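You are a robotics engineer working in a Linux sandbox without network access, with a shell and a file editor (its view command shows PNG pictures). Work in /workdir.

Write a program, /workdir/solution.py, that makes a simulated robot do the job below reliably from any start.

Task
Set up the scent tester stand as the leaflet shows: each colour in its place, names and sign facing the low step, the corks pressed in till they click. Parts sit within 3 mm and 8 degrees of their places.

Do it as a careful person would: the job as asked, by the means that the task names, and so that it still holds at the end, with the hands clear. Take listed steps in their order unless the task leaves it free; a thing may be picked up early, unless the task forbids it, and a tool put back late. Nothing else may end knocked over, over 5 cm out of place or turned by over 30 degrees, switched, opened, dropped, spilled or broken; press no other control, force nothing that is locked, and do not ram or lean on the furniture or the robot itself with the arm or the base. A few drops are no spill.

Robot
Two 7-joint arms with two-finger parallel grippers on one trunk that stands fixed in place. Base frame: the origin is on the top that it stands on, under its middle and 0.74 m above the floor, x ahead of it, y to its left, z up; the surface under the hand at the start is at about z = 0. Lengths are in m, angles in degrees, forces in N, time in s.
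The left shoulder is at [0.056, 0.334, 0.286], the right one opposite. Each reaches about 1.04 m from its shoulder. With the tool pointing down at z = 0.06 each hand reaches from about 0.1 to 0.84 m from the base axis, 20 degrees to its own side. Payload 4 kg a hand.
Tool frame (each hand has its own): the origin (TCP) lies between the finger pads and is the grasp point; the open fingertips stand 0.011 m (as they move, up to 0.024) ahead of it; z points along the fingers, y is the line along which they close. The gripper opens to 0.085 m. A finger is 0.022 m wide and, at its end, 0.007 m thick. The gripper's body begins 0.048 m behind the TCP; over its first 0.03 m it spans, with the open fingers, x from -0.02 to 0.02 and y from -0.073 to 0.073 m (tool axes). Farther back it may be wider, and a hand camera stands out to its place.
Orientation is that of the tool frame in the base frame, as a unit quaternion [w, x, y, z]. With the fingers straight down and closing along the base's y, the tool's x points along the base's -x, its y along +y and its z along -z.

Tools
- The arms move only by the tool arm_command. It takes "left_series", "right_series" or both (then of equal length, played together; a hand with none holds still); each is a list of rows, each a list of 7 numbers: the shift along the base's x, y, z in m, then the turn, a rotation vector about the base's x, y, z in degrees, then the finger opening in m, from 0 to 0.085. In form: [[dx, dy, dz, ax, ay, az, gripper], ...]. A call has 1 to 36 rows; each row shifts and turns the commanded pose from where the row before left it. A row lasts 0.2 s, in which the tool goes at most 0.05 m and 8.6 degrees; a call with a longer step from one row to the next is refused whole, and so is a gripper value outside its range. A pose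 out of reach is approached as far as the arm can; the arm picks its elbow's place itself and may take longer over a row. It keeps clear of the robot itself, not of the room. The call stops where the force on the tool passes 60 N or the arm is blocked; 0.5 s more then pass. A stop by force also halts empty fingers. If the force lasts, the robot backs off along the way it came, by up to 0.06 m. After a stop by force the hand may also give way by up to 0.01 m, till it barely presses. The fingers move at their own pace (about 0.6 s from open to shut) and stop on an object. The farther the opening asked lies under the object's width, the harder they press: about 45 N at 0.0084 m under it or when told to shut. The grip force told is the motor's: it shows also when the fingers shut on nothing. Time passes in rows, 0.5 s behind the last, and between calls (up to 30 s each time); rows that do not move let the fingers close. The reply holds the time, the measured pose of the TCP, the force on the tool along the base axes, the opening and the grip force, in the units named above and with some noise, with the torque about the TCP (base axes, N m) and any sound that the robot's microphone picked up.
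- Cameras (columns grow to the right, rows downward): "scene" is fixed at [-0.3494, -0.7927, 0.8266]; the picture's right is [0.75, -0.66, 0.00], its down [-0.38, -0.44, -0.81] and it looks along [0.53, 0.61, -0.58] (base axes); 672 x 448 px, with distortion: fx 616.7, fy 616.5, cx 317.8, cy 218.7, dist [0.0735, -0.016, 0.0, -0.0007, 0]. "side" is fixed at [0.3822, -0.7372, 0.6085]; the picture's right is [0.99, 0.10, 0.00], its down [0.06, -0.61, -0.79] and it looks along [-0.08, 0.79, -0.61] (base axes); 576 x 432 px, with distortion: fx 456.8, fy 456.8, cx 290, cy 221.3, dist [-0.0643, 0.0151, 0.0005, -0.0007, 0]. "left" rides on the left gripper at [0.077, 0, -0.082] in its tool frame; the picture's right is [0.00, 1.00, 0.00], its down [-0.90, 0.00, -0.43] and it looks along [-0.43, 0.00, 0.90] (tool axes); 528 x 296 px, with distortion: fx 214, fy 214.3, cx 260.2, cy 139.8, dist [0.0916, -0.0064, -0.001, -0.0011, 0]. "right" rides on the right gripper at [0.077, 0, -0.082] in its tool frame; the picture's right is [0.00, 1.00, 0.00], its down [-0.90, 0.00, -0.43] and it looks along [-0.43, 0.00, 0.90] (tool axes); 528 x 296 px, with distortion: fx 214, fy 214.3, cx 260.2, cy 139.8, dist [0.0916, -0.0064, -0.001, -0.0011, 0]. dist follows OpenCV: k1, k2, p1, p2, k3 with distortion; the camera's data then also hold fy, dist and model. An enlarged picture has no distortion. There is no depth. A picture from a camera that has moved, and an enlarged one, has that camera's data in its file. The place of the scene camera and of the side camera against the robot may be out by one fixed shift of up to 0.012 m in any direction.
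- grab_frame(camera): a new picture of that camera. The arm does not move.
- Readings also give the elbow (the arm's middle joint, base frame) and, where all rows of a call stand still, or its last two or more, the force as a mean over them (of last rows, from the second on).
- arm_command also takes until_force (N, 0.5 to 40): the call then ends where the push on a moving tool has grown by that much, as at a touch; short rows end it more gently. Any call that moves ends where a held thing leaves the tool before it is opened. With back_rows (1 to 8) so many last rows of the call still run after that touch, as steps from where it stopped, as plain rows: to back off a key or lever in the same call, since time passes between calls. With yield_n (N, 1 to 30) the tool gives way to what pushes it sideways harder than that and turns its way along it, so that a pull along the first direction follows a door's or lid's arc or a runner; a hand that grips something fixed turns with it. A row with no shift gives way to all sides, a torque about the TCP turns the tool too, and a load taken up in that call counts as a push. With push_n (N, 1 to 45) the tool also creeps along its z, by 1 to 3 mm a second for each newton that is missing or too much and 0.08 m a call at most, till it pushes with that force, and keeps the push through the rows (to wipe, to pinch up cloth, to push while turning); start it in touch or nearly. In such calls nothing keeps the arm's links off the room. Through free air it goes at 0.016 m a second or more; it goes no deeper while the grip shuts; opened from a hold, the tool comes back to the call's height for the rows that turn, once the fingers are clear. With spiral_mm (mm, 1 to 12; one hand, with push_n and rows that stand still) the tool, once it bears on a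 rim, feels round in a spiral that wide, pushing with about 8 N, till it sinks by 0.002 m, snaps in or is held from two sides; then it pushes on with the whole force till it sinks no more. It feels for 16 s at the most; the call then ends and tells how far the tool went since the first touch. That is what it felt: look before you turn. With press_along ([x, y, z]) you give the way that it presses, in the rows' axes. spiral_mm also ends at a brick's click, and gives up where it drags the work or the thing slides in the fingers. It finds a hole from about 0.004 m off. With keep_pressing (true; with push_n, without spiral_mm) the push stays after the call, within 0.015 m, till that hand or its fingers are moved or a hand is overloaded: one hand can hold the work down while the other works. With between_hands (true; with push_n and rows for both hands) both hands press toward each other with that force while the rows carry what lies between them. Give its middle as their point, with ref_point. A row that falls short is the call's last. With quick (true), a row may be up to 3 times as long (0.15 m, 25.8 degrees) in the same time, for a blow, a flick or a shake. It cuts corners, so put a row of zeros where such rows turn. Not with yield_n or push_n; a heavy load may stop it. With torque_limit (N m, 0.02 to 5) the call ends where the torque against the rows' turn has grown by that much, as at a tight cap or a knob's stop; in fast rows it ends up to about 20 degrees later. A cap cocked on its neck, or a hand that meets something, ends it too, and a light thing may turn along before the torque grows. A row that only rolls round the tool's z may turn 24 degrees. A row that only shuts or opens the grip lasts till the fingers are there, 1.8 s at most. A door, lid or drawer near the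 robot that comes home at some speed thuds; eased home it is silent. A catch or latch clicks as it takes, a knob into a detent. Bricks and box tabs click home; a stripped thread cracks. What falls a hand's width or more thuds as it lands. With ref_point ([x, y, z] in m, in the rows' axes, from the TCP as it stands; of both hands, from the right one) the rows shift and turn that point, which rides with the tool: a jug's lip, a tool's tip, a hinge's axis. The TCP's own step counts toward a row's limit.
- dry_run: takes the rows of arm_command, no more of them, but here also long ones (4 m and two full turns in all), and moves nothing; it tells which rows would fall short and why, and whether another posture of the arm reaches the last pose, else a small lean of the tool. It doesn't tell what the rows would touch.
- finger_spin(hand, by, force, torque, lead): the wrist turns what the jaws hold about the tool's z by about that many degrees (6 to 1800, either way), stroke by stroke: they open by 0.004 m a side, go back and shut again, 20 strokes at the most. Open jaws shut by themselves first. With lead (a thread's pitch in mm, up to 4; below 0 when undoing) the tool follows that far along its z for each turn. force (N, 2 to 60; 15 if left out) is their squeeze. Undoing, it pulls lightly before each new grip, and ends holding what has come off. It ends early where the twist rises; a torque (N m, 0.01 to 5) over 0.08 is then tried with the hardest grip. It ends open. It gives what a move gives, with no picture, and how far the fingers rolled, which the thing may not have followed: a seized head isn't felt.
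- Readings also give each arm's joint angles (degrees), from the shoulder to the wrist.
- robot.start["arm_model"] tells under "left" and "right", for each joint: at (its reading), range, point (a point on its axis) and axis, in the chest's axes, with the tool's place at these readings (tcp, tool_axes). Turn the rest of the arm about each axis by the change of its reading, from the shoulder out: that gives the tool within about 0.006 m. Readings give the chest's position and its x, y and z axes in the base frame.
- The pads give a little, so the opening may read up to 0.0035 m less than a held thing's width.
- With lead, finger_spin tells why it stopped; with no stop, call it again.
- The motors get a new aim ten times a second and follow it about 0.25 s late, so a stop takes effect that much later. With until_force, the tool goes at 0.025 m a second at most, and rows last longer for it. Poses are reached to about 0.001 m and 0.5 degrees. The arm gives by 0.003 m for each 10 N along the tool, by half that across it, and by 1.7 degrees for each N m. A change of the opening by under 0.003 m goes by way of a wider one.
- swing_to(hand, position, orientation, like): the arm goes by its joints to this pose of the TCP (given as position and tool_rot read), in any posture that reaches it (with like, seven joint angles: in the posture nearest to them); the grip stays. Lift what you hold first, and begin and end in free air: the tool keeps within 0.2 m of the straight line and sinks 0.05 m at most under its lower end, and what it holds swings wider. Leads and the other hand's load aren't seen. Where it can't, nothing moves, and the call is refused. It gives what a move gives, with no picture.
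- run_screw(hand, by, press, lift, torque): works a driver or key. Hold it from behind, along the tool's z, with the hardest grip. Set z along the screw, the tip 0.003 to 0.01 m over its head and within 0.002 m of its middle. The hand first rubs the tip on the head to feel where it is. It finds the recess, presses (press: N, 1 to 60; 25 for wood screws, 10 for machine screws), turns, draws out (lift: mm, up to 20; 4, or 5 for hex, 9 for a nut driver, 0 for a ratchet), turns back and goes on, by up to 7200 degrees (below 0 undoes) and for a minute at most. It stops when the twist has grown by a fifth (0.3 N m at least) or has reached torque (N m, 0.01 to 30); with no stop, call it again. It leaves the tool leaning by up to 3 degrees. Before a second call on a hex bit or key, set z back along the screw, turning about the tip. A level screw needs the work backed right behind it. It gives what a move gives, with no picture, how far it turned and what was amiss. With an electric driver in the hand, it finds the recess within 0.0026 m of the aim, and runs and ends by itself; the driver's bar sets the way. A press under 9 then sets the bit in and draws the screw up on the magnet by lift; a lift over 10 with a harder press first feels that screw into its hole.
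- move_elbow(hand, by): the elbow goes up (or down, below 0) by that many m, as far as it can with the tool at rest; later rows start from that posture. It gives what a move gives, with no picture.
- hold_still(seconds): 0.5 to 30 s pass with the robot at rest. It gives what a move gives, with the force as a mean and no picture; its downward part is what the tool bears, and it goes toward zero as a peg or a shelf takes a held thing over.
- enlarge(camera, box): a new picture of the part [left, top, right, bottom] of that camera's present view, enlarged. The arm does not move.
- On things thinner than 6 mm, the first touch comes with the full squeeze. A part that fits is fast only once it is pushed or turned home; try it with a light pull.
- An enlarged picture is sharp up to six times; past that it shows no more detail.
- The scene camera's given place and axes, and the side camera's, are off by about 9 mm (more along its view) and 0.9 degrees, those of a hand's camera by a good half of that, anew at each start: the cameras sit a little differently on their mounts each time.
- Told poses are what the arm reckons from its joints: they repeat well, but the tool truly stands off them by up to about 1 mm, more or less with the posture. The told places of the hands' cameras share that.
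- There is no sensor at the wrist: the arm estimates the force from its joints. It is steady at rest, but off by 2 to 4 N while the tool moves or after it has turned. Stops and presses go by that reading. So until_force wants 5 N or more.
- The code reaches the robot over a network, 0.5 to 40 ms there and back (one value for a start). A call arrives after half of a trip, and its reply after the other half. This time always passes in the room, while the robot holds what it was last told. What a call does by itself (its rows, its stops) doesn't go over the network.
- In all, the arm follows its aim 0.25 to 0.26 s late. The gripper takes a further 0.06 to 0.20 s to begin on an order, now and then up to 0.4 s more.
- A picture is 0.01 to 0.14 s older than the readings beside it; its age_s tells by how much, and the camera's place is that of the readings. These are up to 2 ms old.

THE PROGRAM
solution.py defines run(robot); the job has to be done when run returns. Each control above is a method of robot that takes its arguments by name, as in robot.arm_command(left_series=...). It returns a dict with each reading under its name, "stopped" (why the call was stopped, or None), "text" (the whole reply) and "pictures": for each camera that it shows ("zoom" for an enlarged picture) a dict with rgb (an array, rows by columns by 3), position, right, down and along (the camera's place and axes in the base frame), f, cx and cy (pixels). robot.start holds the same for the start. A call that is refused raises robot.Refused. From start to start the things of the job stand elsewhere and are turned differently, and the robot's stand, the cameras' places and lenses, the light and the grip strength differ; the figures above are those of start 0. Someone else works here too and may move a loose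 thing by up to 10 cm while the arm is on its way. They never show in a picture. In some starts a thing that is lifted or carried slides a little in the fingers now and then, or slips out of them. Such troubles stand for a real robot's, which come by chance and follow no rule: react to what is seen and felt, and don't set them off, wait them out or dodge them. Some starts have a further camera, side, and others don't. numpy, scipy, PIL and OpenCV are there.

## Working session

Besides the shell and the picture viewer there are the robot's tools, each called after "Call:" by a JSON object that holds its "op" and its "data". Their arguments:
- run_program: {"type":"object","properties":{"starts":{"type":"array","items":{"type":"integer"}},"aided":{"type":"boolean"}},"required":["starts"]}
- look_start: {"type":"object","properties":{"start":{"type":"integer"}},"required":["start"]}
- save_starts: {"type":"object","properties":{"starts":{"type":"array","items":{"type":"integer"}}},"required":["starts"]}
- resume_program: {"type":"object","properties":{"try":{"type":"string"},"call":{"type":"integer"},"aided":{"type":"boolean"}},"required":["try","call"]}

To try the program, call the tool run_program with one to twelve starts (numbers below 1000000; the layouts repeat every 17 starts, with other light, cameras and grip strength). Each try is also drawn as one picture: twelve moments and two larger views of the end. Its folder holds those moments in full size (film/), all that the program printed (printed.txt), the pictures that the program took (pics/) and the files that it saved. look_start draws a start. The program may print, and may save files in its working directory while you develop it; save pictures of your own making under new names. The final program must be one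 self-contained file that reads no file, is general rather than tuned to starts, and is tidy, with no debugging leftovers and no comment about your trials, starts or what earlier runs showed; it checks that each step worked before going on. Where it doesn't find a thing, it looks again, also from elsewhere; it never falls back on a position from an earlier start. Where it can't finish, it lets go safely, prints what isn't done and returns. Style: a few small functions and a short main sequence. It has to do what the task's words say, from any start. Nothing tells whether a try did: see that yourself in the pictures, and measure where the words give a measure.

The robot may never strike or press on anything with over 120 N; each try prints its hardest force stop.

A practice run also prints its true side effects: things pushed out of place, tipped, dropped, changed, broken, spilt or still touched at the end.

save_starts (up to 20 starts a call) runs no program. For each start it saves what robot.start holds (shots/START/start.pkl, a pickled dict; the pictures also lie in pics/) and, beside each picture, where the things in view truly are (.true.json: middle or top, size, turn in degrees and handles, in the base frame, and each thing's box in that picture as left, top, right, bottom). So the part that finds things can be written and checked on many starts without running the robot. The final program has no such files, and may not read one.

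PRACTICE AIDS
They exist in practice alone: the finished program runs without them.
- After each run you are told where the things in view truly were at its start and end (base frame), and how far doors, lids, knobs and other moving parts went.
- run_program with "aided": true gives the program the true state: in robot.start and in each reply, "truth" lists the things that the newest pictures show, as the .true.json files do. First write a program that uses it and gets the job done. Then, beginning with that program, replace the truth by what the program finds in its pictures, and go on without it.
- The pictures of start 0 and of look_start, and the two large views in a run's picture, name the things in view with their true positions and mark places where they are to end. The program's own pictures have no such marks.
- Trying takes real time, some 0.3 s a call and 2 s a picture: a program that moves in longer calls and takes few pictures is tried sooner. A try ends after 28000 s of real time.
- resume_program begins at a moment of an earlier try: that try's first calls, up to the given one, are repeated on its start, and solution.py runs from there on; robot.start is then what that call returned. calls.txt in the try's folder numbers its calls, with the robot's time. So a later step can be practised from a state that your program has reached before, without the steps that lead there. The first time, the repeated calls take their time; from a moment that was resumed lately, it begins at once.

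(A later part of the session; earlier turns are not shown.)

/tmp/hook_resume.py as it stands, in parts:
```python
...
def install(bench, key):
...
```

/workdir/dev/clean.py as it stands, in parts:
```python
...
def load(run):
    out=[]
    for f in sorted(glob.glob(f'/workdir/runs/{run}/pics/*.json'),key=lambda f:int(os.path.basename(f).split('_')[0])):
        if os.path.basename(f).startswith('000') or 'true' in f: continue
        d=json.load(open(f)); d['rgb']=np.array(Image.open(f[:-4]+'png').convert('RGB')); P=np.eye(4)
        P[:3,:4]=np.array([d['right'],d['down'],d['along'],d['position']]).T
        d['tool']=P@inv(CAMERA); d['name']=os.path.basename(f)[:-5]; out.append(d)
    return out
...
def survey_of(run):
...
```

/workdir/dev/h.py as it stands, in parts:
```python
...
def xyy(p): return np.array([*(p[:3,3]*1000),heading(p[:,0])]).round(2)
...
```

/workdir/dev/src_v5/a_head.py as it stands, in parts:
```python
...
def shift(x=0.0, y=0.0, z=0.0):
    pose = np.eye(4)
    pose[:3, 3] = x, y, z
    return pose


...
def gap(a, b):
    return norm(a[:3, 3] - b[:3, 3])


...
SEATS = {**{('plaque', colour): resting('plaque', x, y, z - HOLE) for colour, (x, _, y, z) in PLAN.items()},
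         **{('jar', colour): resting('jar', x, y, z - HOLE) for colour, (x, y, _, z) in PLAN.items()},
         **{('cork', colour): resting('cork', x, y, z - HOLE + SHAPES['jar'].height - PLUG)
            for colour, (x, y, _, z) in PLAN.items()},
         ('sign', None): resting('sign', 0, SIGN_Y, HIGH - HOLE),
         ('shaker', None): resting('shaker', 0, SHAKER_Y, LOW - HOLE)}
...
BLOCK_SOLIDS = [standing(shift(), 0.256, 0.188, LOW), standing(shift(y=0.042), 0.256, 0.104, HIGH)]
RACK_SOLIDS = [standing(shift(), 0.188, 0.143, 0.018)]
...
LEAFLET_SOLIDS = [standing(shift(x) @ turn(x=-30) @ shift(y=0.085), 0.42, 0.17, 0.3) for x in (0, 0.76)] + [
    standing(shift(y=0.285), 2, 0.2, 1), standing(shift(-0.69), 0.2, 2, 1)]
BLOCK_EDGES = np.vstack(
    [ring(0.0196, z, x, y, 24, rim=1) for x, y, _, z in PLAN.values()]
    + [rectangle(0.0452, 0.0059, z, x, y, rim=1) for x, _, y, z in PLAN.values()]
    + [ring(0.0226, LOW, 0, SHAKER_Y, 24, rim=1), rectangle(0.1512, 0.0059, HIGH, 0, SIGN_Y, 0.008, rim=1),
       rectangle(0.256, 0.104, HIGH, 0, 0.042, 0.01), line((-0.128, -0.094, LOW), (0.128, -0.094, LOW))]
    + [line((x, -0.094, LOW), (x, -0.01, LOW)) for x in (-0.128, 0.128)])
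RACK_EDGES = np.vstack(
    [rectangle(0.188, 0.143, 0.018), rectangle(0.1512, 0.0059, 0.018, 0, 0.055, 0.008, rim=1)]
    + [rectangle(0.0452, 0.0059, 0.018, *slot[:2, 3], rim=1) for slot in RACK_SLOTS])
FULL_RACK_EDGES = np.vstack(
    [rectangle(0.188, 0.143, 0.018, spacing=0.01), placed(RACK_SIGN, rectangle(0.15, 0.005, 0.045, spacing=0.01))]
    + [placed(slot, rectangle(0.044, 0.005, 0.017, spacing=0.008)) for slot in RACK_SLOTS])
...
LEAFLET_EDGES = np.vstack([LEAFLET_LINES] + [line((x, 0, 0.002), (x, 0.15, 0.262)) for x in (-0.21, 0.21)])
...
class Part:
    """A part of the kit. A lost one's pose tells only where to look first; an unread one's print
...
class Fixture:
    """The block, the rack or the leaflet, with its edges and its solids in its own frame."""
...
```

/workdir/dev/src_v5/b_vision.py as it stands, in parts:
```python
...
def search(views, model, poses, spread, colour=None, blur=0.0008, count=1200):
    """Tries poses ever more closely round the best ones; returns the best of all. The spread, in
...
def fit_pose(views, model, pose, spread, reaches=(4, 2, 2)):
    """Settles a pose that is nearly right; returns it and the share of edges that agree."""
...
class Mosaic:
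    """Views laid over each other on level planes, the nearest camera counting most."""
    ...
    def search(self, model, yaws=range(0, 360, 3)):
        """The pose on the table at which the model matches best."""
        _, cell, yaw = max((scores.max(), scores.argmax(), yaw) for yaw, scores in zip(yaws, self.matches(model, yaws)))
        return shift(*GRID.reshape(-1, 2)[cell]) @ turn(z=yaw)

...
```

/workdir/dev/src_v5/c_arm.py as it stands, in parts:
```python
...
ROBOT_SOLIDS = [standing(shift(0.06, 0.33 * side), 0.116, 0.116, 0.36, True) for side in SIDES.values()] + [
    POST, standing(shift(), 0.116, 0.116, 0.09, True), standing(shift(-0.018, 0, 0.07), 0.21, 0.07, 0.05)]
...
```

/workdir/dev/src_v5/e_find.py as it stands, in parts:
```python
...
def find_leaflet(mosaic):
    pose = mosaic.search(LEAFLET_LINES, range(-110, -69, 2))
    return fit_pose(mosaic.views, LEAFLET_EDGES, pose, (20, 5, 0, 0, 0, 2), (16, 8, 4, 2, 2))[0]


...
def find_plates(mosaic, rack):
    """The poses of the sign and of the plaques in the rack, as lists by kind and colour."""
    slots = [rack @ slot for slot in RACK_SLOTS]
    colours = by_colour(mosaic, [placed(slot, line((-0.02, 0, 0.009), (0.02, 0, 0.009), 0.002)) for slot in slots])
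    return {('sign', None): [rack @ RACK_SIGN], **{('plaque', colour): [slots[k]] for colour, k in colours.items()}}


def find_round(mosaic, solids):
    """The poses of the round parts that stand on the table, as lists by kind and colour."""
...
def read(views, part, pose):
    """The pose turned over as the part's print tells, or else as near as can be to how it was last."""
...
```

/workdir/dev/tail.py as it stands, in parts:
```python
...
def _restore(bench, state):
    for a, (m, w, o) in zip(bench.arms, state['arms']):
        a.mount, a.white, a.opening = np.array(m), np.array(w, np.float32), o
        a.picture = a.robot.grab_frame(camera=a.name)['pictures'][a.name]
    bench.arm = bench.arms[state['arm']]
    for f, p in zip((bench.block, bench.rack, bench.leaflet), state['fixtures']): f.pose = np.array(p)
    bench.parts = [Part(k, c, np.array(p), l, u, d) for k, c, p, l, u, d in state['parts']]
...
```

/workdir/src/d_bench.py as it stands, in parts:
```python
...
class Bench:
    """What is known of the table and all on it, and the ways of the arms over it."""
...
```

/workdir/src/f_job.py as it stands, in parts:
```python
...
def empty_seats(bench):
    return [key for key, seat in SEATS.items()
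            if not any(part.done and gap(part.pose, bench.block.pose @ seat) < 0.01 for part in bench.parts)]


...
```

```bash
cd /workdir && cat dev/sim.py dev/resume.py dev/clean.py dev/tail.py build.sh final.py; ls dev runs; nproc
```

```text
# kinematic dry run of the job, without pictures
exec(open('/workdir/dev/plan_test.py').read().split("if __name__")[0])
import copy
count={'swing':0}
def _set(arm,q):
    p=arm.pose_at(q); arm.reading=dict(arm.reading)
    arm.reading[arm.name+'_position']=p[:3,3]; arm.reading[arm.name+'_tool_rot']=Rotation.from_matrix(p[:3,:3]).as_quat(scalar_first=True); arm.reading[arm.name+'_joint angles']=np.array(q,float); arm.aim=p
def _swing(arm,q): count['swing']+=1; _set(arm,q)
def _goto(arm,pose):
    q=arm.joints_at(pose)
    if q is None: raise Trouble('sim: out of reach')
    _set(arm,q)
Arm.swing=_swing
Arm.grip=lambda a,o: setattr(a,'opening',min(o,0.085))
Bench.look=lambda *a,**k: None
_travel=Bench.travel
def _trav(b,goal):
    try: _travel(b,goal)
    except Trouble as e:
        import traceback
        n=len(glob.glob('/tmp/nfw_*.pkl'))
        pickle.dump(dict(run=run,arm=b.arm.name,q=b.arm.read('joint angles'),goal=goal,body=b.body(),solids=[(p,tuple(s)) for p,s in b.solids()],by=traceback.extract_stack()[-2].name,e=str(e)),open(f'/tmp/nfw_{os.getpid()}_{n}.pkl','wb'))
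        raise
Bench.travel=_trav
def sim_part(b,p,seat,steps):
    for k in range(9):
        pl=b.plan(p,seat); steps.append((round(pl.cost),'drag' if not pl.grip.width else 'seat' if pl.goal is seat else 'rest'))
        b.use(pl.arm); a=b.arm; a.grip(pl.grip.opening); b.travel(hover(pl.pick))
        if pl.grip.width:
            _goto(a,raised(pl.pick,HOVER)); b.held,b.grip=p,pl.grip; a.opening=0
            tool=tool_pose(a,p.kind,pl.goal,pl.grip,b.solids())[1]
            if tool is None: raise Trouble('put: no pose')
            b.travel(raised(tool,HOVER)); a.opening=pl.grip.opening; p.pose=tool@inv(pl.grip.pose); b.held=None; _goto(a,hover(tool))
        else:
            _goto(a,raised(pl.goal@inv(p.pose)@pl.pick,0.03)); p.pose=pl.goal
        if pl.goal is not seat or p.kind=='sign':
            p.lost=True; v=look_round(b,p.pose,CLOSE); p.lost=False
            if len(v)<4: steps.append(f'views{len(v)}')
        if pl.goal is seat: return
    raise Trouble('too many steps')
def fallen(b,p,seat,rng):
    for _ in range(1000):
        s=rng.choice([0,0,0,0.3,0.6,1]); xy=p.pose[:2,3]*(1-s)+seat[:2,3]*s+rng.normal(0,0.04,2)
        pose=shift(*xy)@turn(z=rng.uniform(0,360))@FACES[rng.choice([2,3] if not p.shape.round else [1,2,2,3] if p.kind=='cork' else [2,3,2,3,1])]
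        for z in (0,0.018):
            q=raised(pose,z-lowest(p,pose)+1e-4)
            if distances(apply(q,FINE[p.kind][:,0]),b.solids(but=p)).min()>0 and (z==0 or b.rack.bears(q)): return q
def start(run):
    b=bench_of(Rec(run)); b.arm=None
    for a in b.arms: _set(a,PARKED)
    b.use(b.arms[1]); return b
if __name__=='__main__':
  odds=float(sys.argv[1]); rng=np.random.default_rng(int(sys.argv[2]))
  for run in sys.argv[3:]:
    b=start(run); count['swing']=0; t0=time.time(); print('=====',run,flush=True)
    for key in SEATS:
        seat=b.block.pose@SEATS[key]
        p=min([p for p in b.parts if not p.done and p.kind==key[0] and p.colour in (key[1],'tan')],key=lambda p:gap(p.pose,seat))
        notes.clear(); steps=[]; drop=rng.random()<odds and p.kind!='sign'; t=time.time()
        try:
            if drop:
                p.pose=fallen(b,p,seat,rng); at=six(p.pose).round()
                p.lost=True; v=[len(look_round(b,p.pose,x)) for x in (WIDE,CLOSE)]; p.lost=False
                if v!=[4,4]: steps.append(v)
            sim_part(b,p,seat,steps)
        except Trouble as e:
            steps.append(f'!!!! {e}'); b.held=None; _set(b.arm,b.arm.joints_at(b.arm.ready))
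        tr=[n[1:] for n in notes if 'travel' in n[0]]
        if drop or tr or len(steps)>1: print(*key,at if drop else '',steps,tr,round(time.time()-t),flush=True)
        p.pose=seat; p.done=True
    b.use(None); print('swings',count['swing'],round(time.time()-t0))
# python3 dev/resume.py run call [count] [extra hook]: a build that goes on from that moment
import sys,subprocess
run,n=sys.argv[1:3]; count=int(sys.argv[3]) if len(sys.argv)>3 else 1
st=[l.split(' ',1)[1] for l in open(f'runs/{run}/states.txt') if l.split(' ',1)[0]==n][-1]
open('/tmp/hook_resume.py','w').write(f"""_state = {st}
def _run(robot):
    bench = Bench(robot); _restore(bench, _state); keys = list(SEATS)
    try:
        for key in keys[keys.index(_state['key']):][:{count}]: install(bench, key)
    except Trouble as t: print('Stopped', t)
"""+(open(sys.argv[4]).read() if len(sys.argv)>4 else ''))
subprocess.run(['./build.sh','/tmp/hook_resume.py'])
# loads a clean run's pictures as views
exec(open('/workdir/dev/h.py').read())
import json
from PIL import Image
def load(run):
    out=[]
    for f in sorted(glob.glob(f'/workdir/runs/{run}/pics/*.json'),key=lambda f:int(os.path.basename(f).split('_')[0])):
        if os.path.basename(f).startswith('000') or 'true' in f: continue
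        d=json.load(open(f)); d['rgb']=np.array(Image.open(f[:-4]+'png').convert('RGB')); P=np.eye(4)
        P[:3,:4]=np.array([d['right'],d['down'],d['along'],d['position']]).T
        d['tool']=P@inv(CAMERA); d['name']=os.path.basename(f)[:-5]; out.append(d)
    return out
def mk(d,mount=np.zeros(6),white=None):
    return View(d,d['tool'],mount,white).hide([apply(d['tool'],q) for q in finger_solids(0.085)],0)
def survey_of(run):
    D=load(run); k=0; views=[]; block=None; cal={}
    for arm in ('left','right'):
        new=[mk(d) for d in D[k:k+4]]; k+=4; white=np.median([v.white for v in new],axis=0)
        if block is None: block=Mosaic(new).search(BLOCK_EDGES)
        cv=[]
        while 'zoom' in D[k]['name'] and len(cv)<4 and abs(D[k]['tool'][2,3]-0.19)<0.003: cv.append(mk(D[k],white=white)); k+=1
        moved=lambda x: block@nudge([x[6],x[7],0,0,0,x[8]])
        x,share=fit(lambda x:[(v.remount(x[:6]),placed(moved(x),BLOCK_EDGES)) for v in cv],np.array([4,4,6,.5,.5,.5,10,10,3]),[20,16,12,8,6,4,3,2,2])
        block=moved(x); views+=[v.remount(x[:6]) for v in new]; cal[arm]=x[:6],white
    return D,views,block,cal


# ---- development wrapper
import pickle as _pickle, time as _time, traceback as _tb
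_log = open('log.txt', 'w'); _full = open('full.txt', 'w'); _n = [0]
np.set_printoptions(precision=4, suppress=True, linewidth=200)
def note(*a):
    print(_n[0], *a, file=_log, flush=True); print(*a, file=_full, flush=True)
def _detail(*a):
    print(*a, file=_full, flush=True)
def xyy(p):
    return np.array([*(p[:3, 3] * 1000), heading(p[:, 0])]).round(2)
def six(p):
    return np.array([*(p[:3, 3] * 1000), *Rotation.from_matrix(p[:3, :3]).as_rotvec(degrees=True)]).round(2)
_truth = {}
def truth_of(part, pose):
    t = _truth.get(_name(part.kind, part.colour))
    if t is None: return ''
    if pose is None: return t['centre'], t['yaw'], t['tilt']
    if part.kind == 'cork' and np.linalg.norm(pose[:3, 3] - t['centre']) > 0.02: return ''
    return f"| T {((pose[:3, 3] - t['centre']) * 1000).round(1)} tilt {round(angle(pose[:, 2], UP))}/{t['tilt']}" + ('' if part.shape.round else f" yaw {round(heading(pose[:, 0]))}/{t['yaw']}")
def _name(kind, colour):
    return {'plaque': f'{colour} name plaque', 'jar': f'{colour} scent tester', 'sign': 'tester sign', 'shaker': 'steel shaker', 'cork': 'tester cork'}.get(kind)
def _watch(new, r):
    for t in new:
        o = _truth.get(t['name'])
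        if o and t['tilt'] + o['tilt'] < 1000 and (np.linalg.norm(np.subtract(t['centre'], o['centre'])) > 0.003 or abs(t['tilt'] - o['tilt']) > 3):
            if (t['foot_top_z'][0] < 0.008 or t['tilt'] > 10 or 'block' in t['name']):
                note('  MOVED', t['name'], o['centre'], o['yaw'], o['tilt'], '->', t['centre'], t['yaw'], t['tilt'])
class _Proxy:
    def __init__(s, robot):
        s.r, s.start, s.Refused, s.n, s.rec = robot, robot.start, robot.Refused, 0, []
    def __getattr__(s, name):
        def call(**kw):
            s.n += 1; _n[0] = s.n
            try:
                r = getattr(s.r, name)(**kw)
            except s.Refused as e:
                note(f'  #{s.n} {name} REFUSED {e}'); s.rec.append((name, kw, str(e))); raise
            keep = dict(r)
            _watch(r.get('truth') or [], r)
            _truth.update({t['name']: t for t in r.get('truth') or []})
            if r.get('pictures'):
                keep['pictures'] = {k: {**p, 'rgb': cv2.imencode('.png', p['rgb'])[1]} for k, p in r['pictures'].items()}
            s.rec.append((name, kw, keep))
            h = kw.get('hand') or kw.get('camera') or ('left' if 'left_series' in kw else 'right')
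            extra = {k: v for k, v in r.items() if not k.startswith(('left_', 'right_', 'chest', 'text', 'truth', 'time', 'stopped', 'pictures', 'left joints', 'right joints', 'taken', 'head pan')) and 'times; it' not in k}
            opts = {k: v for k, v in kw.items() if not k.endswith('series') and k not in ('hand', 'position', 'orientation', 'like', 'camera')}
            if r.get('stopped'): r = {**r}; short = str(r['stopped'])[:110]
            if name != 'hold_still' or extra:
                (note if (r.get('stopped') and 'as was asked' not in r['stopped']) or (extra and set(extra) != {'heard'}) or extra.get('heard', 'snap') != 'snap' else _detail)(f'  #{s.n} {name[:7]} {h[0]}', opts or '', *([f"t={r['time']} p={r[h+'_position']} F={r[h+'_contact_force']} w={r[h+'_width']} g={r[h+'_grasp_force']}"] if 'time' in r else []), 'STOP ' + short if r.get('stopped') else '', extra or '')
            return r
        return call
_run = run
_advance = advance
def advance(bench, part, key):
    L = lambda a: None if a is None else np.round(a, 6).tolist()
    state = dict(arms=[(L(a.mount), L(a.white), a.opening) for a in bench.arms], arm=bench.arms.index(bench.arm), fixtures=[L(f.pose) for f in (bench.block, bench.rack, bench.leaflet)],
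                 parts=[(p.kind, p.colour, L(p.pose), p.lost, p.unread, p.done) for p in bench.parts], key=key)
    print(_n[0], state, file=open('states.txt', 'a'))
    return _advance(bench, part, key)
def _restore(bench, state):
    for a, (m, w, o) in zip(bench.arms, state['arms']):
        a.mount, a.white, a.opening = np.array(m), np.array(w, np.float32), o
        a.picture = a.robot.grab_frame(camera=a.name)['pictures'][a.name]
    bench.arm = bench.arms[state['arm']]
    for f, p in zip((bench.block, bench.rack, bench.leaflet), state['fixtures']): f.pose = np.array(p)
    bench.parts = [Part(k, c, np.array(p), l, u, d) for k, c, p, l, u, d in state['parts']]
#HOOK
def run(robot):
    p = _Proxy(robot)
    _truth.update({t['name']: t for t in robot.start.get('truth') or []})
    try:
        _run(p)
    except BaseException:
        note(_tb.format_exc()); raise
    finally:
        _pickle.dump((robot.start, p.rec), open('rec.pkl', 'wb'))
#!/bin/sh
# ./build.sh [hook file]: development build
cd /workdir; cat src/[a-z]_*.py > solution.py
if [ -n "$1" ]; then sed "/^#HOOK/r $1" dev/tail.py >> solution.py; else cat dev/tail.py >> solution.py; fi
python3 -m py_compile solution.py
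# builds the clean program from src
import glob,re
text=''.join(open(f).read() for f in sorted(glob.glob('/workdir/src/[a-z]_*.py')))
out=[l for l in text.splitlines(True) if not re.search(r'\bnote\(',l)]
open('/workdir/solution.py','w').write(''.join(out))
print(len(out),'lines; longest',max(map(len,out)))
dev:
cal
cal.py
clean.py
ds.py
ed.py
explore1.py
explore2.py
h.py
hook_drop.py
hook_drop2.py
hook_flat.py
hook_reach.py
io_.py
kin.py
nfw.py
nfw2.py
old
plan_test.py
resume.py
sim.py
slide.py
sol_v1.py
sol_v2.py
sol_v3.py
src_v1
src_v2_tip
src_v3
src_v4
src_v5
story.py
t.png
tail.py
v0.py
verify.py

runs:
002_start1
003_start1
004_start0
005_start0
005_start11
005_start5
006_start0
007_start0
008_start0
009_start1
009_start11
009_start13
009_start2
009_start3
009_start6
009_start8
009_start9
010_start1
011_start1
012_start0
012_start10
012_start12
012_start14
012_start15
012_start2
012_start3
012_start4
012_start5
012_start7
013_start15
013_start4
013_start6
013_start8
014_start0
014_start1
014_start11
014_start13
014_start16
014_start9
015_start17
015_start18
015_start19
015_start20
016_start1
017_start9
018_start2
018_start3
019_start13
020_start13
021_start18
021_start21
021_start22
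021_start23
022_start24
022_start25
022_start26
022_start27
023_start28
023_start29
023_start36
023_start40
024_start30
024_start31
024_start32
024_start33
024_start34
028_start101
028_start106
028_start109
028_start123
028_start139
028_start155
029_start205
029_start206
029_start207
029_start208
029_start209
029_start210
2
```

```bash
cd /workdir && cat dev/plan_test.py dev/h.py dev/story.py dev/verify.py; (time python3 dev/sim.py 0 0 $(ls runs | grep -E "^(009|011|012)")) 2>&1 | tail -60
```

```text
exec(open('/workdir/dev/h.py').read())
def bench_of(R):
    m=Mosaic(R.survey()); b=Bench(R); b.block.pose,b.rack.pose,b.leaflet.pose=R.block,R.rack,R.leaflet
    found=find_plates(m,R.rack)|find_round(m,b.solids())
    for kind, colour in SEATS:
        key = kind, 'tan' if kind == 'cork' else colour
        b.parts.append(Part(*key, found[key].pop(0)) if found.get(key) else Part(*key, MIDDLE, lost=True))
    b.arm=b.arms[1]
    return b
notes=[]
def note(*a): notes.append(a)
if __name__=='__main__':
  for run in sys.argv[1:]:
    R=Rec(run); b=bench_of(R); print('=====',run); sw=0
    for key in SEATS:
        seat=b.block.pose@SEATS[key]
        p=min([p for p in b.parts if not p.done and p.kind==key[0] and p.colour in (key[1],'tan')],key=lambda p:gap(p.pose,seat))
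        for k in range(4):
            t=time.time()
            try: pl=b.plan(p,seat)
            except Trouble as e: print(key,xyy(p.pose),e,'!!!!!!'); break
            sw+=pl.arm is not b.arm; b.arm=pl.arm
            if pl.cost>5 or time.time()-t>3: print(key,xyy(p.pose)[:2],*notes[-1],round(time.time()-t,1))
            p.pose=pl.goal
            if pl.goal is seat: break
        p.pose=seat; p.done=True
    print('switches',sw)
# offline harness: execs the sources, loads recorded calls
import pickle,sys,glob,os,time,re
sys.path.insert(0,'/workdir')
for f in sorted(glob.glob('/workdir/src/[a-z]_*.py')): exec(compile(open(f).read(),f,'exec'))
from dev.io_ import save,tile
np.set_printoptions(precision=2,suppress=True,linewidth=200)
def note(*a): print(*a)
def xyy(p): return np.array([*(p[:3,3]*1000),heading(p[:,0])]).round(2)
def six(p): return np.array([*(p[:3,3]*1000),*Rotation.from_matrix(p[:3,:3]).as_rotvec(degrees=True)]).round(2)
def runs(*pre): return sorted(os.path.basename(d) for p in pre for d in glob.glob(f'/workdir/runs/{p}_*'))
class Rec:
    def __init__(s,run):
        s.run=run; s.start,s.rec=pickle.load(open(f'/workdir/runs/{run}/rec.pkl','rb'))
        s.log=open(f'/workdir/runs/{run}/log.txt').read()
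        s.mount={'left':np.zeros(6),'right':np.zeros(6)}; s.white={'left':None,'right':None}
        if os.path.exists(f'/workdir/dev/cal/{run}.pkl'): s.mount,s.white,s.block,s.rack,s.leaflet=pickle.load(open(f'/workdir/dev/cal/{run}.pkl','rb'))
    def reading(s,n):
        for k in range(n-1,-1,-1):
            if isinstance(s.rec[k][2],dict) and 'left_position' in s.rec[k][2]: return s.rec[k][2]
        return s.start
    def truth(s,n):
        d={t['name']:t for t in s.start.get('truth') or []}
        for _,_,r in s.rec[:n]:
            if isinstance(r,dict): d.update({t['name']:t for t in r.get('truth') or []})
        return d
    def cam(s,n): return s.rec[n-1][1]['camera']
    def arm(s,n,name=None):
        a=Arm(s,name or s.cam(n),[]); a.reading=s.reading(n); return a
    def view(s,n):
        name,kw,r=s.rec[n-1]; p=dict(list(r['pictures'].values())[0]); p['rgb']=cv2.imdecode(p['rgb'],1)
        a=s.arm(n); w=s.white[a.name]
        v=View(p,a.pose,s.mount[a.name],w if w is not None or name=='grab_frame' else np.ones(3)*150)
        return v.hide([apply(a.pose,q) for q in finger_solids(float(a.read('width')))],0)
    def pics(s): return [i+1 for i,(n,kw,r) in enumerate(s.rec) if n in('enlarge','grab_frame')]
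    def survey(s): return [s.view(n) for n in s.pics() if s.rec[n-1][0]=='grab_frame'][:8]
def draw(v,model,pose=None,k=2,col=(0,255,0),im=None):
    if im is None: im=cv2.resize(v.rgb,None,fx=k,fy=k,interpolation=cv2.INTER_CUBIC).clip(0,255).astype(np.uint8)
    if pose is not None: model=placed(pose,model)
    model=model[visible(model,v.pose[:3,3])]
    for p,sn in zip(v.project(model[:,0]),v.shows(model[:,0])):
        if sn: cv2.circle(im,tuple((((p+.5)*k-.5)*16).astype(int).tolist()),14,col,-1,cv2.LINE_AA,4)
    return im
KINDS={'scent tester':'jar','name plaque':'plaque','tester sign':'sign','steel shaker':'shaker','tester cork':'cork'}
def name_of(kind,colour):
    return {'plaque': f'{colour} name plaque', 'jar': f'{colour} scent tester', 'sign': 'tester sign', 'shaker': 'steel shaker','cork':'tester cork'}.get(kind)
def colour_for(kind,colour): return {'cork':'tan','sign':None,'shaker':None}.get(kind,colour)
def true_pose(t): return shift(*t['centre'])@turn(z=t['yaw'])
def truth_of(part,pose): return ''
def bench_at(run,n):
    R=Rec(run); st=eval([l.split(' ',1)[1] for l in open(f'/workdir/runs/{run}/states.txt') if l.split(' ',1)[0]==str(n)][-1])
    R.start={**R.start,**R.reading(n)}; b=Bench(R)
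    for a,(m,w,o) in zip(b.arms,st['arms']):
        a.mount,a.white,a.opening=np.array(m),np.array(w,np.float32),o; R.mount[a.name],R.white[a.name]=a.mount,a.white
    b.arm=b.arms[st['arm']]
    for f,p in zip((b.block,b.rack,b.leaflet),st['fixtures']): f.pose=np.array(p)
    b.parts=[Part(k,c,np.array(p),l,u,d) for k,c,p,l,u,d in st['parts']]
    b.R,b.key=R,st['key']; b.seat=b.block.pose@SEATS[b.key]
    b.part=min([p for p in b.parts if not p.done and p.kind==b.key[0] and p.colour in (b.key[1],'tan')],key=lambda p:gap(p.pose,b.seat))
    return b
# the searches of a clean run, with the two close pictures before each and the first one after
import sys,glob,os,re,cv2,numpy as np
from PIL import Image
rows=[]
for run in sys.argv[1:]:
    calls=[l.split() for l in open(f'runs/{run}/calls.txt')]
    pics=sorted(glob.glob(f'runs/{run}/pics/*.png'),key=lambda f:int(os.path.basename(f).split('_')[0]))
    pics=[p for p in pics if not os.path.basename(p).startswith('000')]
    looks=[i for i,c in enumerate(calls) if c[3] in('enlarge','grab_frame')]
    assert len(pics)==len(looks),(len(pics),len(looks))
    kinds=''.join(calls[i][3][0] for i in looks)
    for m in list(re.finditer('g+',kinds))[2:]:
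        a,b=m.span(); ia=looks[a]; prev=looks[a-1]
        print(run,'search at',calls[ia][1],'s;',b-a,'views; calls since last look:',''.join(c[3][0] for c in calls[prev+1:ia]))
        ims=[cv2.resize(np.array(Image.open(pics[k]).convert('RGB')),(320,180),interpolation=cv2.INTER_AREA) for k in (a-2,a-1,a,b,b+1)]
        cv2.putText(ims[0],f'{run[4:]} {calls[ia][1]}s',(3,16),0,0.55,(255,0,0),2); rows.append(np.hstack(ims))
    print(run,kinds.count('e'),'close looks')
Image.fromarray(np.vstack(rows)).save('/tmp/story.png')
# checks the end of clean runs: true offsets from the seats, and the corks' heights in the last pictures
exec(open('/workdir/dev/h.py').read())
import json
from PIL import Image
def parse(line):
    return [(n.strip(),np.array(eval(p)),float(t)) for n,p,t in re.findall(r'([a-z ]+) middle (\[.*?\]), turned (-?[\d.]+)',line)]
for line in open(sys.argv[1]):
    run,rest=line.split(' ',1); T=parse(rest); _,c,yaw=T[0]; block=shift(c[0],c[1])@turn(z=yaw)
    # the block's told turn is rounded to a degree: refine it from the jars
    jars=[(apply(block,SEATS[('jar',n.split()[0])][:3,3])-c,p-c) for n,p,t in T if 'scent' in n]
    yaw+=np.degrees(sum(np.cross(a,b)[2] for a,b in jars)/sum(a[:2]@a[:2] for a,b in jars)); block=shift(c[0],c[1])@turn(z=yaw)
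    worst=[]
    for n,p,t in T[1:]:
        keys=[k for k in SEATS if name_of(*k)==n]
        d=min(norm(apply(block,SEATS[k][:3,3])-p) for k in keys)
        worst.append((round(d*1000,1),0 if SHAPES[keys[0][0]].round else round(abs(wrap(t-yaw)),1),n))
    parts=[Part(k,'tan' if k=='cork' else col,block@s) for (k,col),s in SEATS.items()]
    views=[];ims=[]
    for f in sorted(glob.glob(f'/workdir/runs/{run}/pics/*_zoom.json'),key=lambda f:int(os.path.basename(f).split('_')[0]))[-7:]:
        d=json.load(open(f)); d['rgb']=np.array(Image.open(f[:-4]+'png').convert('RGB')); P=np.eye(4)
        P[:3,:4]=np.array([d['right'],d['down'],d['along'],d['position']]).T
        v=View(d,P@inv(CAMERA),np.zeros(6),np.ones(3)*150); ims.append(d['rgb'])
        own=[p for p in parts if p.kind!='cork']
        model=np.vstack([placed(block,BLOCK_EDGES)]+[placed(p.pose,FINE[p.kind]) for p in own])
        model=model[distances(model[:,0],[Solid(block@a,b) for a,b in BLOCK_SOLIDS]+[p.solid for p in parts])>-0.0008]
        model=model[visible(model,v.pose[:3,3])]
        v.hide([apply(v.tool,q) for q in finger_solids(0.085)],0)
        c0=shift(*c); M=placed(inv(c0),model)
        best=search([v],M,c0[None],(8,8,8,1,1,1),blur=0.0012,count=1500)
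        best,share=fit_pose([v],M,best,(1,1,1,0.5,0.5,0.5),(6,4,2,2))
        v.tool=c0@inv(best)@v.tool; v.remount(np.zeros(6))
        if share>0.4: views.append(v)
    dz={}
    for p,(k,col) in zip(parts,SEATS):
        if k!='cork': continue
        vs=[]
        for v in views:
            w=View(v.data,v.tool,np.zeros(6),v.white).hide([apply(v.tool,q) for q in finger_solids(0.085)],0).hide([hull(o.solid) for o in parts if o.kind in('sign','shaker')])
            if w.shows(apply(p.pose,FINE['cork'][:,0])).mean()>0.5: vs.append(w)
        if vs:
            s=fit_part(vs,Part('cork',None,p.pose),p.pose,(0.7,0.7,6,0,0,0)); dz[col]=(round((s.pose-p.pose)[2,3]*1000,1).item(),round(s.mean,2).item(),len(vs))
    print(run,len(T),'worst mm',max(worst)[0],max(worst)[2],'worst deg',max(w[1] for w in worst),'| cork dz',dz,flush=True)
    Image.fromarray(np.hstack([cv2.resize(i,(400,224),interpolation=cv2.INTER_AREA) for i in ims[-4:]])).save(f'/tmp/end_{run}.png')
===== 009_start1
swings 86 4
===== 009_start11
swings 77 4
===== 009_start13
swings 80 4
===== 009_start2
cork red  [(11, 'seat')] [(np.float64(0.004), [np.float64(-0.0056), np.float64(0.028)], 2)] 1
swings 98 6
===== 009_start3
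swings 85 4
===== 009_start6
plaque purple  [(31, 'rest'), (6, 'seat')] [] 4
jar black  [(6, 'seat')] [(np.float64(-0.004), [np.float64(0.0026), np.float64(0.0199)], 3)] 1
swings 84 10
===== 009_start8
swings 94 5
===== 009_start9
swings 76 4
===== 011_start1
swings 85 4
===== 012_start0
swings 87 4
===== 012_start10
swings 81 4
===== 012_start12
swings 82 5
===== 012_start14
swings 83 4
===== 012_start15
swings 85 7
===== 012_start2
cork red  [(11, 'seat')] [(np.float64(0.004), [np.float64(-0.0056), np.float64(0.028)], 2)] 1
swings 97 6
===== 012_start3
swings 85 5
===== 012_start4
swings 82 5
===== 012_start5
swings 95 5
===== 012_start7
swings 85 5

real	2m23.987s
user	2m18.952s
sys	0m6.384s
```

```bash
cd /workdir && ls runs/029_start207 runs/029_start207/film; sed -n 70,125p runs/029_start207/calls.txt | cut -c1-170; cat runs/029_start207/printed.txt; echo; sed -n 580,625p runs/029_start206/calls.txt | cut -c1-170; cat runs/029_start206/printed.txt
```

```text
runs/029_start207:
calls.txt
film
film.png
pics
printed.txt
solution.py

runs/029_start207/film:
00_0s.png
01_51s.png
02_103s.png
03_154s.png
04_282s.png
05_394s.png
06_647s.png
07_933s.png
08_1191s.png
09_1395s.png
10_1738s.png
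11_1933s.png
70 138.7 s arm_command
71 142.0 s arm_command
72 143.1 s arm_command
73 144.4 s arm_command
74 145.4 s hold_still
75 145.5 s enlarge
76 146.7 s hold_still
77 146.8 s enlarge
78 147.7 s arm_command
79 153.7 s swing_to
80 154.8 s hold_still
81 154.8 s enlarge
82 156.0 s hold_still
83 156.0 s enlarge
84 157.4 s arm_command
85 159.9 s arm_command
86 161.1 s arm_command
87 163.6 s arm_command
88 166.9 s swing_to
89 168.3 s arm_command
90 170.6 s arm_command
91 176.6 s swing_to
92 179.2 s swing_to
93 181.8 s swing_to
94 182.5 s arm_command
95 189.8 s swing_to
96 190.8 s hold_still
97 190.8 s grab_frame
98 195.9 s swing_to
99 197.0 s hold_still
100 197.0 s grab_frame
101 201.5 s swing_to
102 202.5 s hold_still
103 202.5 s grab_frame
104 207.6 s swing_to
105 208.6 s hold_still
106 208.6 s grab_frame
107 234.6 s arm_command
108 247.8 s swing_to
109 248.8 s hold_still
110 248.8 s enlarge
111 253.9 s swing_to
112 254.9 s hold_still
113 254.9 s enlarge
114 259.3 s swing_to
115 260.3 s hold_still
116 260.3 s enlarge
117 265.4 s swing_to
118 266.4 s hold_still
119 266.4 s enlarge
120 281.8 s arm_command
121 282.6 s arm_command
122 283.3 s arm_command
123 296.4 s swing_to
124 297.4 s hold_still
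125 297.4 s grab_frame
Stopped, as no hand can get at it. Not in place: blue plaque, green plaque, yellow plaque, black plaque, purple plaque, red jar, blue jar, green jar, yellow jar, black jar, purple jar, tan cork, tan cork, tan cork, tan cork, tan cork, tan cork, the sign, the shaker.

580 1172.1 s hold_still
581 1172.1 s enlarge
582 1173.3 s arm_command
583 1175.5 s swing_to
584 1177.6 s swing_to
585 1179.8 s swing_to
586 1180.8 s hold_still
587 1180.8 s enlarge
588 1182.4 s arm_command
589 1185.0 s arm_command
590 1185.9 s arm_command
591 1188.4 s arm_command
592 1190.6 s swing_to
593 1193.8 s swing_to
594 1195.1 s arm_command
595 1195.9 s arm_command
596 1200.9 s swing_to
597 1203.5 s swing_to
598 1206.1 s swing_to
599 1207.2 s arm_command
600 1214.5 s swing_to
601 1215.5 s hold_still
602 1215.5 s grab_frame
603 1220.7 s swing_to
604 1221.7 s hold_still
605 1221.8 s grab_frame
606 1226.2 s swing_to
607 1227.2 s hold_still
608 1227.3 s grab_frame
609 1232.3 s swing_to
610 1233.4 s hold_still
611 1233.4 s grab_frame
612 1236.0 s arm_command
613 1249.2 s swing_to
614 1250.2 s hold_still
615 1250.3 s grab_frame
616 1255.4 s swing_to
617 1256.5 s hold_still
618 1256.5 s grab_frame
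619 1261.0 s swing_to
620 1262.0 s hold_still
621 1262.1 s grab_frame
622 1267.2 s swing_to
623 1268.2 s hold_still
624 1268.3 s grab_frame
625 1293.7 s arm_command
Stopped, as no hand can get at it. Not in place: tan cork, tan cork, tan cork, tan cork, the sign, the shaker.
```

```bash
cd /workdir && cat > dev/mkstate.py <<'EOF'
# python3 dev/mkstate.py run arm_index kind colour: the state of a clean run at a slip of that part
exec(open('/workdir/dev/clean.py').read())
run,arm,kind,colour,x,y=sys.argv[1:7]
D,views,block,cal=survey_of(run); m=Mosaic(views)
leaf=find_leaflet(m); rack,_=fit_pose(views,FULL_RACK_EDGES,m.search(FULL_RACK_EDGES),(3,3,0,0,0,2))
F=[Fixture(BLOCK_EDGES,BLOCK_SOLIDS,block),Fixture(RACK_EDGES,RACK_SOLIDS,rack),Fixture(LEAFLET_EDGES,LEAFLET_SOLIDS,leaf)]
found=find_plates(m,rack)|find_round(m,ROBOT_SOLIDS+sum([f.solids for f in F],[]))
parts=[Part(k,'tan' if k=='cork' else c,found[k,'tan' if k=='cork' else c].pop(0)) for k,c in SEATS]
for key in SEATS:
    seat=block@SEATS[key]
    p=min([p for p in parts if not p.done and p.kind==key[0] and p.colour in (key[1],'tan')],key=lambda p:gap(p.pose,seat))
    if key==(kind,colour):
        p.lost=True; p.pose=shift(float(x),float(y),0.1); break
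    p.pose,p.done=seat,True
L=lambda a: np.round(a,6).tolist()
st=dict(arms=[(L(cal[a][0]),L(cal[a][1]),0.085) for a in ('left','right')],arm=int(arm),fixtures=[L(f.pose) for f in F],parts=[(p.kind,p.colour,L(p.pose),p.lost,p.unread,p.done) for p in parts],key=key)
print(st,file=open(f'/workdir/dev/state_{run}.txt','w'))
print('block',xyy(block),'rack',xyy(rack))
EOF
ls runs/029_start207/pics | grep png | sort -n | sed -n 20,40p | tr '\n' ' '; echo
python3 - <<'EOF'
exec(open('/workdir/dev/clean.py').read())
for run,lo,hi in (('029_start207',70,126),('029_start206',575,630)):
    calls=[l.split() for l in open(f'/workdir/runs/{run}/calls.txt')]
    looks=[c[0] for c in calls if c[3] in('enlarge','grab_frame')]
    D=load(run); print(run,len(D),len(looks))
    for n,d in zip(looks,D):
        if lo<=int(n)<=hi: print(n,d['name'],xyy(d['tool']))
EOF
```

```text
069_zoom.png 074_zoom.png 077_zoom.png 087_zoom.png 094_zoom.png 096_zoom.png 101_zoom.png 103_zoom.png 120_left.png 123_left.png 127_left.png 130_left.png 136_zoom.png 139_zoom.png 142_zoom.png 146_zoom.png 154_left.png 157_left.png 160_left.png 164_left.png 169_left.png 
029_start207 175 175
75 094_zoom [287.82  33.92 141.58  -0.15]
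77 096_zoom [287.83  33.93 141.67  -0.15]
81 101_zoom [ 352.76  264.4   105.29 -100.44]
83 103_zoom [ 352.76  264.38  105.17 -100.44]
97 120_left [ 302.49  144.79  244.16 -163.16]
100 123_left [389.7   97.76 243.59 -73.41]
103 127_left [436.03 184.59 243.19  16.64]
106 130_left [349.27 232.11 243.97 106.87]
110 136_zoom [ 297.27  172.68  142.24 -157.16]
113 139_zoom [402.2  130.   142.06 -67.17]
116 142_zoom [444.82 234.67 142.16  22.76]
119 146_zoom [340.23 277.29 141.74 112.9 ]
125 154_left [ 293.21  229.08  223.97 -147.6 ]
029_start206 236 236
579 632_zoom [234.37 164.55 161.82  34.67]
581 634_zoom [234.36 164.56 161.82  34.66]
587 640_zoom [ 499.24 -121.16   94.74  -59.86]
602 656_left [ 199.57  123.34  223.68 -179.5 ]
605 659_left [269.77  53.85 223.65 -89.63]
608 662_left [339.12 124.94 223.39   0.53]
611 665_left [269.01 194.17 223.81  90.39]
615 669_left [ 247.5   134.69  243.47 -170.59]
618 672_left [327.76  76.83 243.85 -80.83]
621 675_left [385.13 157.43 243.77   9.39]
624 679_left [304.22 214.86 243.74  99.16]
628 683_zoom [ 245.68  130.09  170.47 -170.13]
```

```bash
cd /workdir && python3 dev/mkstate.py 029_start207 0 plaque blue 0.37 0.165 && python3 dev/mkstate.py 029_start206 0 cork green 0.27 0.124
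cat > dev/res2.sh <<'EOF'
#!/bin/sh
# dev/res2.sh state-file n_done : resumed build that goes on until that many seats are filled
cd /workdir
{ echo "_state = $(cat $1)"; cat <<EOT
def _run(robot):
    bench = Bench(robot); _restore(bench, _state)
    try:
        for _ in range(40):
            if len(SEATS) - len(empty_seats(bench)) >= $2 and not any(k in list(SEATS)[:$2] for k in empty_seats(bench)): break
            install(bench, empty_seats(bench)[0])
    except Trouble as t: print('Stopped', t)
EOT
} > /tmp/hook_resume.py
./build.sh /tmp/hook_resume.py
EOF
chmod +x dev/res2.sh; dev/res2.sh dev/state_029_start207.txt 4; cat ev.sh
```

```text
  colours {'red': 1.0, 'black': 0.34, 'green': 0.88, 'yellow': 1.0, 'blue': 1.0, 'purple': 1.0}
  colours {'yellow': 1.0, 'red': 1.0, 'purple': 1.0, 'blue': 1.0, 'green': 1.0, 'black': 0.77}
block [381.04  30.5    0.    -0.23] rack [ 352.44  266.64    0.   -100.21]
  colours {'red': 0.86, 'black': 0.53, 'green': 0.99, 'yellow': 1.0, 'blue': 1.0, 'purple': 1.0}
  colours {'yellow': 1.0, 'red': 1.0, 'blue': 1.0, 'purple': 0.99, 'green': 1.0, 'black': 0.62}
block [269.14 124.3    0.     4.87] rack [320.79 353.51   0.   -82.6 ]
#!/bin/sh
# the unusual events of runs
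for d in "$@"; do echo "--- $d"; cat runs/$d/printed.txt; awk '/==/{h=$3" "$4; if(odd)print "      ."; odd=0} /MOVED|TROUBLE|spiral \[|press|travel|REFUSED|heard|STOP|Error|!!|rough|DROP|fixture/{odd=1} odd&&!/==/{print h": "$0}' runs/$d/log.txt | sed "s/; the commanded pose.*measured one//; s/stopped \(in row [0-9]* \)*([a-z]* hand): //; s/scent tester/jar/; s/name plaque/plq/; s/  */ /g" | cut -c1-${W:-190}; done
```

Call:
{"op": "resume_program", "data": {"try": "029_start207", "call": 94, "aided": true}}

```text
start 207: the program ran to its end; ended at 582 s after 151 calls; force stops 0; side effects: none; picture: runs/030_start207/film.png
truly, at the start (base frame, m): stepped tester block middle [0.38, 0.032, 0.023], turned 0.0 degrees; red scent tester middle [0.443, -0.38, 0.019], turned -104.0 degrees; red name plaque middle [0.286, 0.218, 0.023], turned -100.0 degrees; blue scent tester middle [0.447, -0.201, 0.019], turned -86.0 degrees; blue name plaque middle [0.351, 0.267, 0.023], turned -100.0 degrees; green scent tester middle [0.194, -0.158, 0.019], turned 60.0 degrees; green name plaque middle [0.307, 0.336, 0.023], turned -100.0 degrees; yellow scent tester middle [0.139, -0.263, 0.019], turned -97.0 degrees; yellow name plaque middle [0.34, 0.208, 0.023], turned -100.0 degrees; black scent tester middle [0.665, -0.354, 0.019], turned 20.0 degrees; black name plaque middle [0.297, 0.277, 0.023], turned -100.0 degrees; purple scent tester middle [0.342, -0.17, 0.019], turned -164.0 degrees; purple name plaque middle [0.362, 0.326, 0.023], turned -100.0 degrees; tester sign middle [0.405, 0.257, 0.051], turned -100.0 degrees; steel shaker middle [0.181, 0.076, 0.024], turned 98.0 degrees; tester cork middle [0.39, -0.1, 0.01], turned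 -104.0 degrees
truly, at the end (base frame, m): stepped tester block middle [0.38, 0.032, 0.023], turned 0.0 degrees; red scent tester middle [0.443, -0.38, 0.019], turned -104.0 degrees; red name plaque middle [0.287, 0.035, 0.053], turned 0.0 degrees; blue scent tester middle [0.447, -0.201, 0.019], turned -86.0 degrees; blue name plaque middle [0.349, 0.035, 0.053], turned 0.0 degrees; green scent tester middle [0.194, -0.158, 0.019], turned 60.0 degrees; green name plaque middle [0.411, 0.035, 0.053], turned 0.0 degrees; yellow scent tester middle [0.139, -0.263, 0.019], turned -97.0 degrees; yellow name plaque middle [0.473, 0.035, 0.053], turned 0.0 degrees; black scent tester middle [0.665, -0.354, 0.019], turned 20.0 degrees; black name plaque middle [0.297, 0.277, 0.023], turned -100.0 degrees; purple scent tester middle [0.342, -0.17, 0.019], turned -164.0 degrees; purple name plaque middle [0.362, 0.326, 0.023], turned -100.0 degrees; tester sign middle [0.407, 0.257, 0.051], turned -100.0 degrees; steel shaker middle [0.181, 0.076, 0.024], turned 98.0 degrees; tester cork middle [0.39, -0.1, 0.01], turned -104.0 degrees
```

```bash
cd /workdir && cat runs/030_start207/printed.txt; cut -c1-230 runs/030_start207/log.txt
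```

```text
2 == plaque blue
15   rough [370.5  203.58  34.31   0.     0.   110.69] 188 0.47 | T [ 1.5 -0.4  1.3] tilt 0/0 yaw 111/-69.0
28   close [370.59 203.87  34.32   0.    -0.   110.35] 199 0.56 next [(165, 1), (112, 90), (101, 90), (100, 91), (79, 122)]
28   inks [53.1, None, None, 24.3]
28   settled [370.59 203.87  34.32   0.     0.   -69.65]  | T [ 1.6 -0.1  1.3] tilt 0/0 yaw -70/-69.0
28   plan ROOM yellow plaque left 6.3 grip [  0.     0.    23.09 180.     0.     0.  ] w 0.005 tilt 0 goal [474.06  33.13  53.     0.     0.    -0.23]
32   refit rack [ 0.76 -0.99  0.1 ] 0.78
34   confirm [-1.73 -0.05 -0.01  0.6  -0.01 -0.27] 0.82 | T [ 1.1  0.7 -0. ] tilt 1/0 yaw -100/-100.0
43   refit block [-0.27  1.4   0.46] 0.66
45   stop -0.4 []
49   refit block [-0.13  0.01 -0.05] 0.75
62   close [474.51  35.31  54.65  -0.     0.     0.47] 196 0.41 next [(195, 0), (195, 2), (105, 8), (95, 92), (75, 90)]
62   inks [55.5, 4.3, 5.3, 14.9]
62   settled [474.51  35.31  54.65  -0.     0.     0.47]  | T [1.5 0.3 1.6] tilt 0/0 yaw 0/0.0
75   rough [ 370.38  203.61   34.47  148.   -102.45    0.  ] 185 0.47 | T [ 1.4 -0.4  1.5] tilt 180/0 yaw -69/-69.0
88   close [ 370.34  203.77   34.5  -148.05  102.38    0.  ] 204 0.57 next [(167, 1), (111, 90), (105, 91)]
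88   inks [54.0, None, None, 25.1]
88   settled [370.34 203.77  34.5   -0.     0.   -69.33]  | T [ 1.3 -0.2  1.5] tilt 0/0 yaw -69/-69.0
88   plan right 25.8 grip [  -0.    -20.08   13.26 -107.28 -107.28  -33.83] w 0.044 tilt 35 goal seat
96   refit rack [ 1.57 -0.15 -0.43] 0.85
98   confirm [ 0.18 -0.14 -0.    0.35 -0.    0.31] 0.77 | T [ 0.4 -2.1  1.5] tilt 0/0 yaw -69/-69.0
103   MOVED blue name plaque [0.37, 0.202, 0.093] -69.0 0 -> [0.306, -0.092, 0.123] -33.0 35
104   MOVED blue name plaque [0.306, -0.092, 0.123] -33.0 35 -> [0.277, -0.006, 0.111] -11.0 22
108   refit block [-1.39 -1.07 -0.28] 0.92
110   stop 5.8 []
114   refit block [ 0.21 -0.09 -0.17] 0.91
128   close [348.92  34.06  54.46   0.    -0.   179.68] 205 0.45 next [(185, 0), (101, 90), (93, 90)]
128   inks [54.8, 1.6, 23.5, 2.4]
128   settled [348.92  34.06  54.46   0.     0.    -0.32]  | T [-0.1 -0.9  1.5] tilt 0/0 yaw 0/0.0
128 == plaque green
128   plan right 2.6 grip [ -0.    -0.    29.09   0.   180.     0.  ] w 0.005 tilt 0 goal seat
132   refit rack [-2.28 -0.34 -0.12] 0.78
134   confirm [ 1.8  -0.09  0.   -0.27 -0.   -0.06] 0.66 | T [ 0.6 -1.8  0. ] tilt 0/0 yaw -101/-100.0
143   refit block [1.08 0.5  0.01] 0.76
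145   stop -0.1 []
149   refit block [-0.28 -0.05 -0.05] 0.88
151   confirm [ 0.02 -0.34  0.   -1.94  0.    0.08] 0.68 | T [ 0.3 -1.3  0. ] tilt 2/0 yaw 0/0.0
151 == plaque yellow
```

View /workdir/runs/030_start207/film.png

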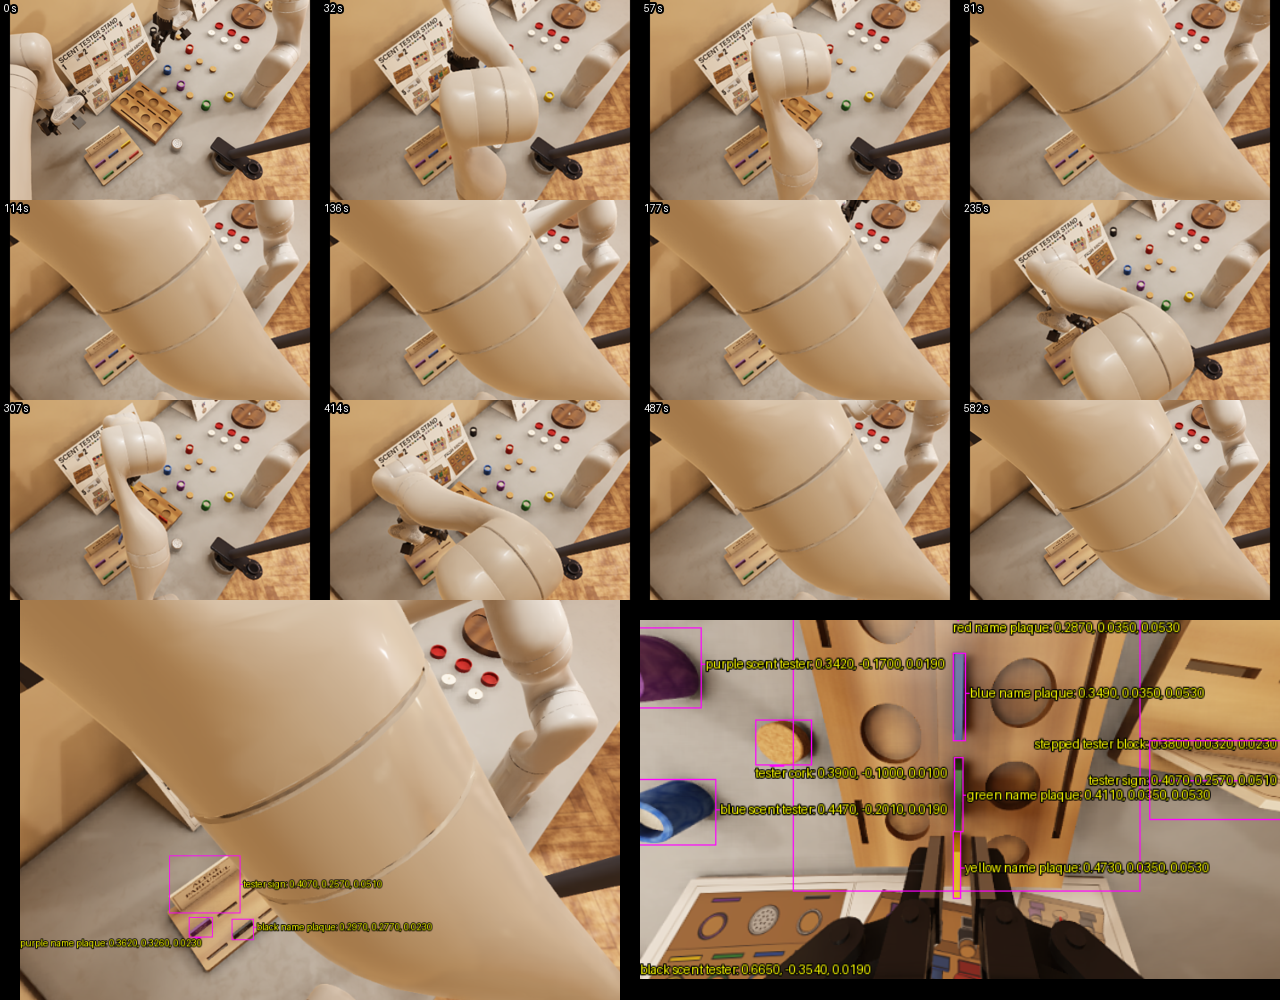

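```bash
cd /workdir && dev/res2.sh dev/state_029_start206.txt 16
```

```text
(no output)
```

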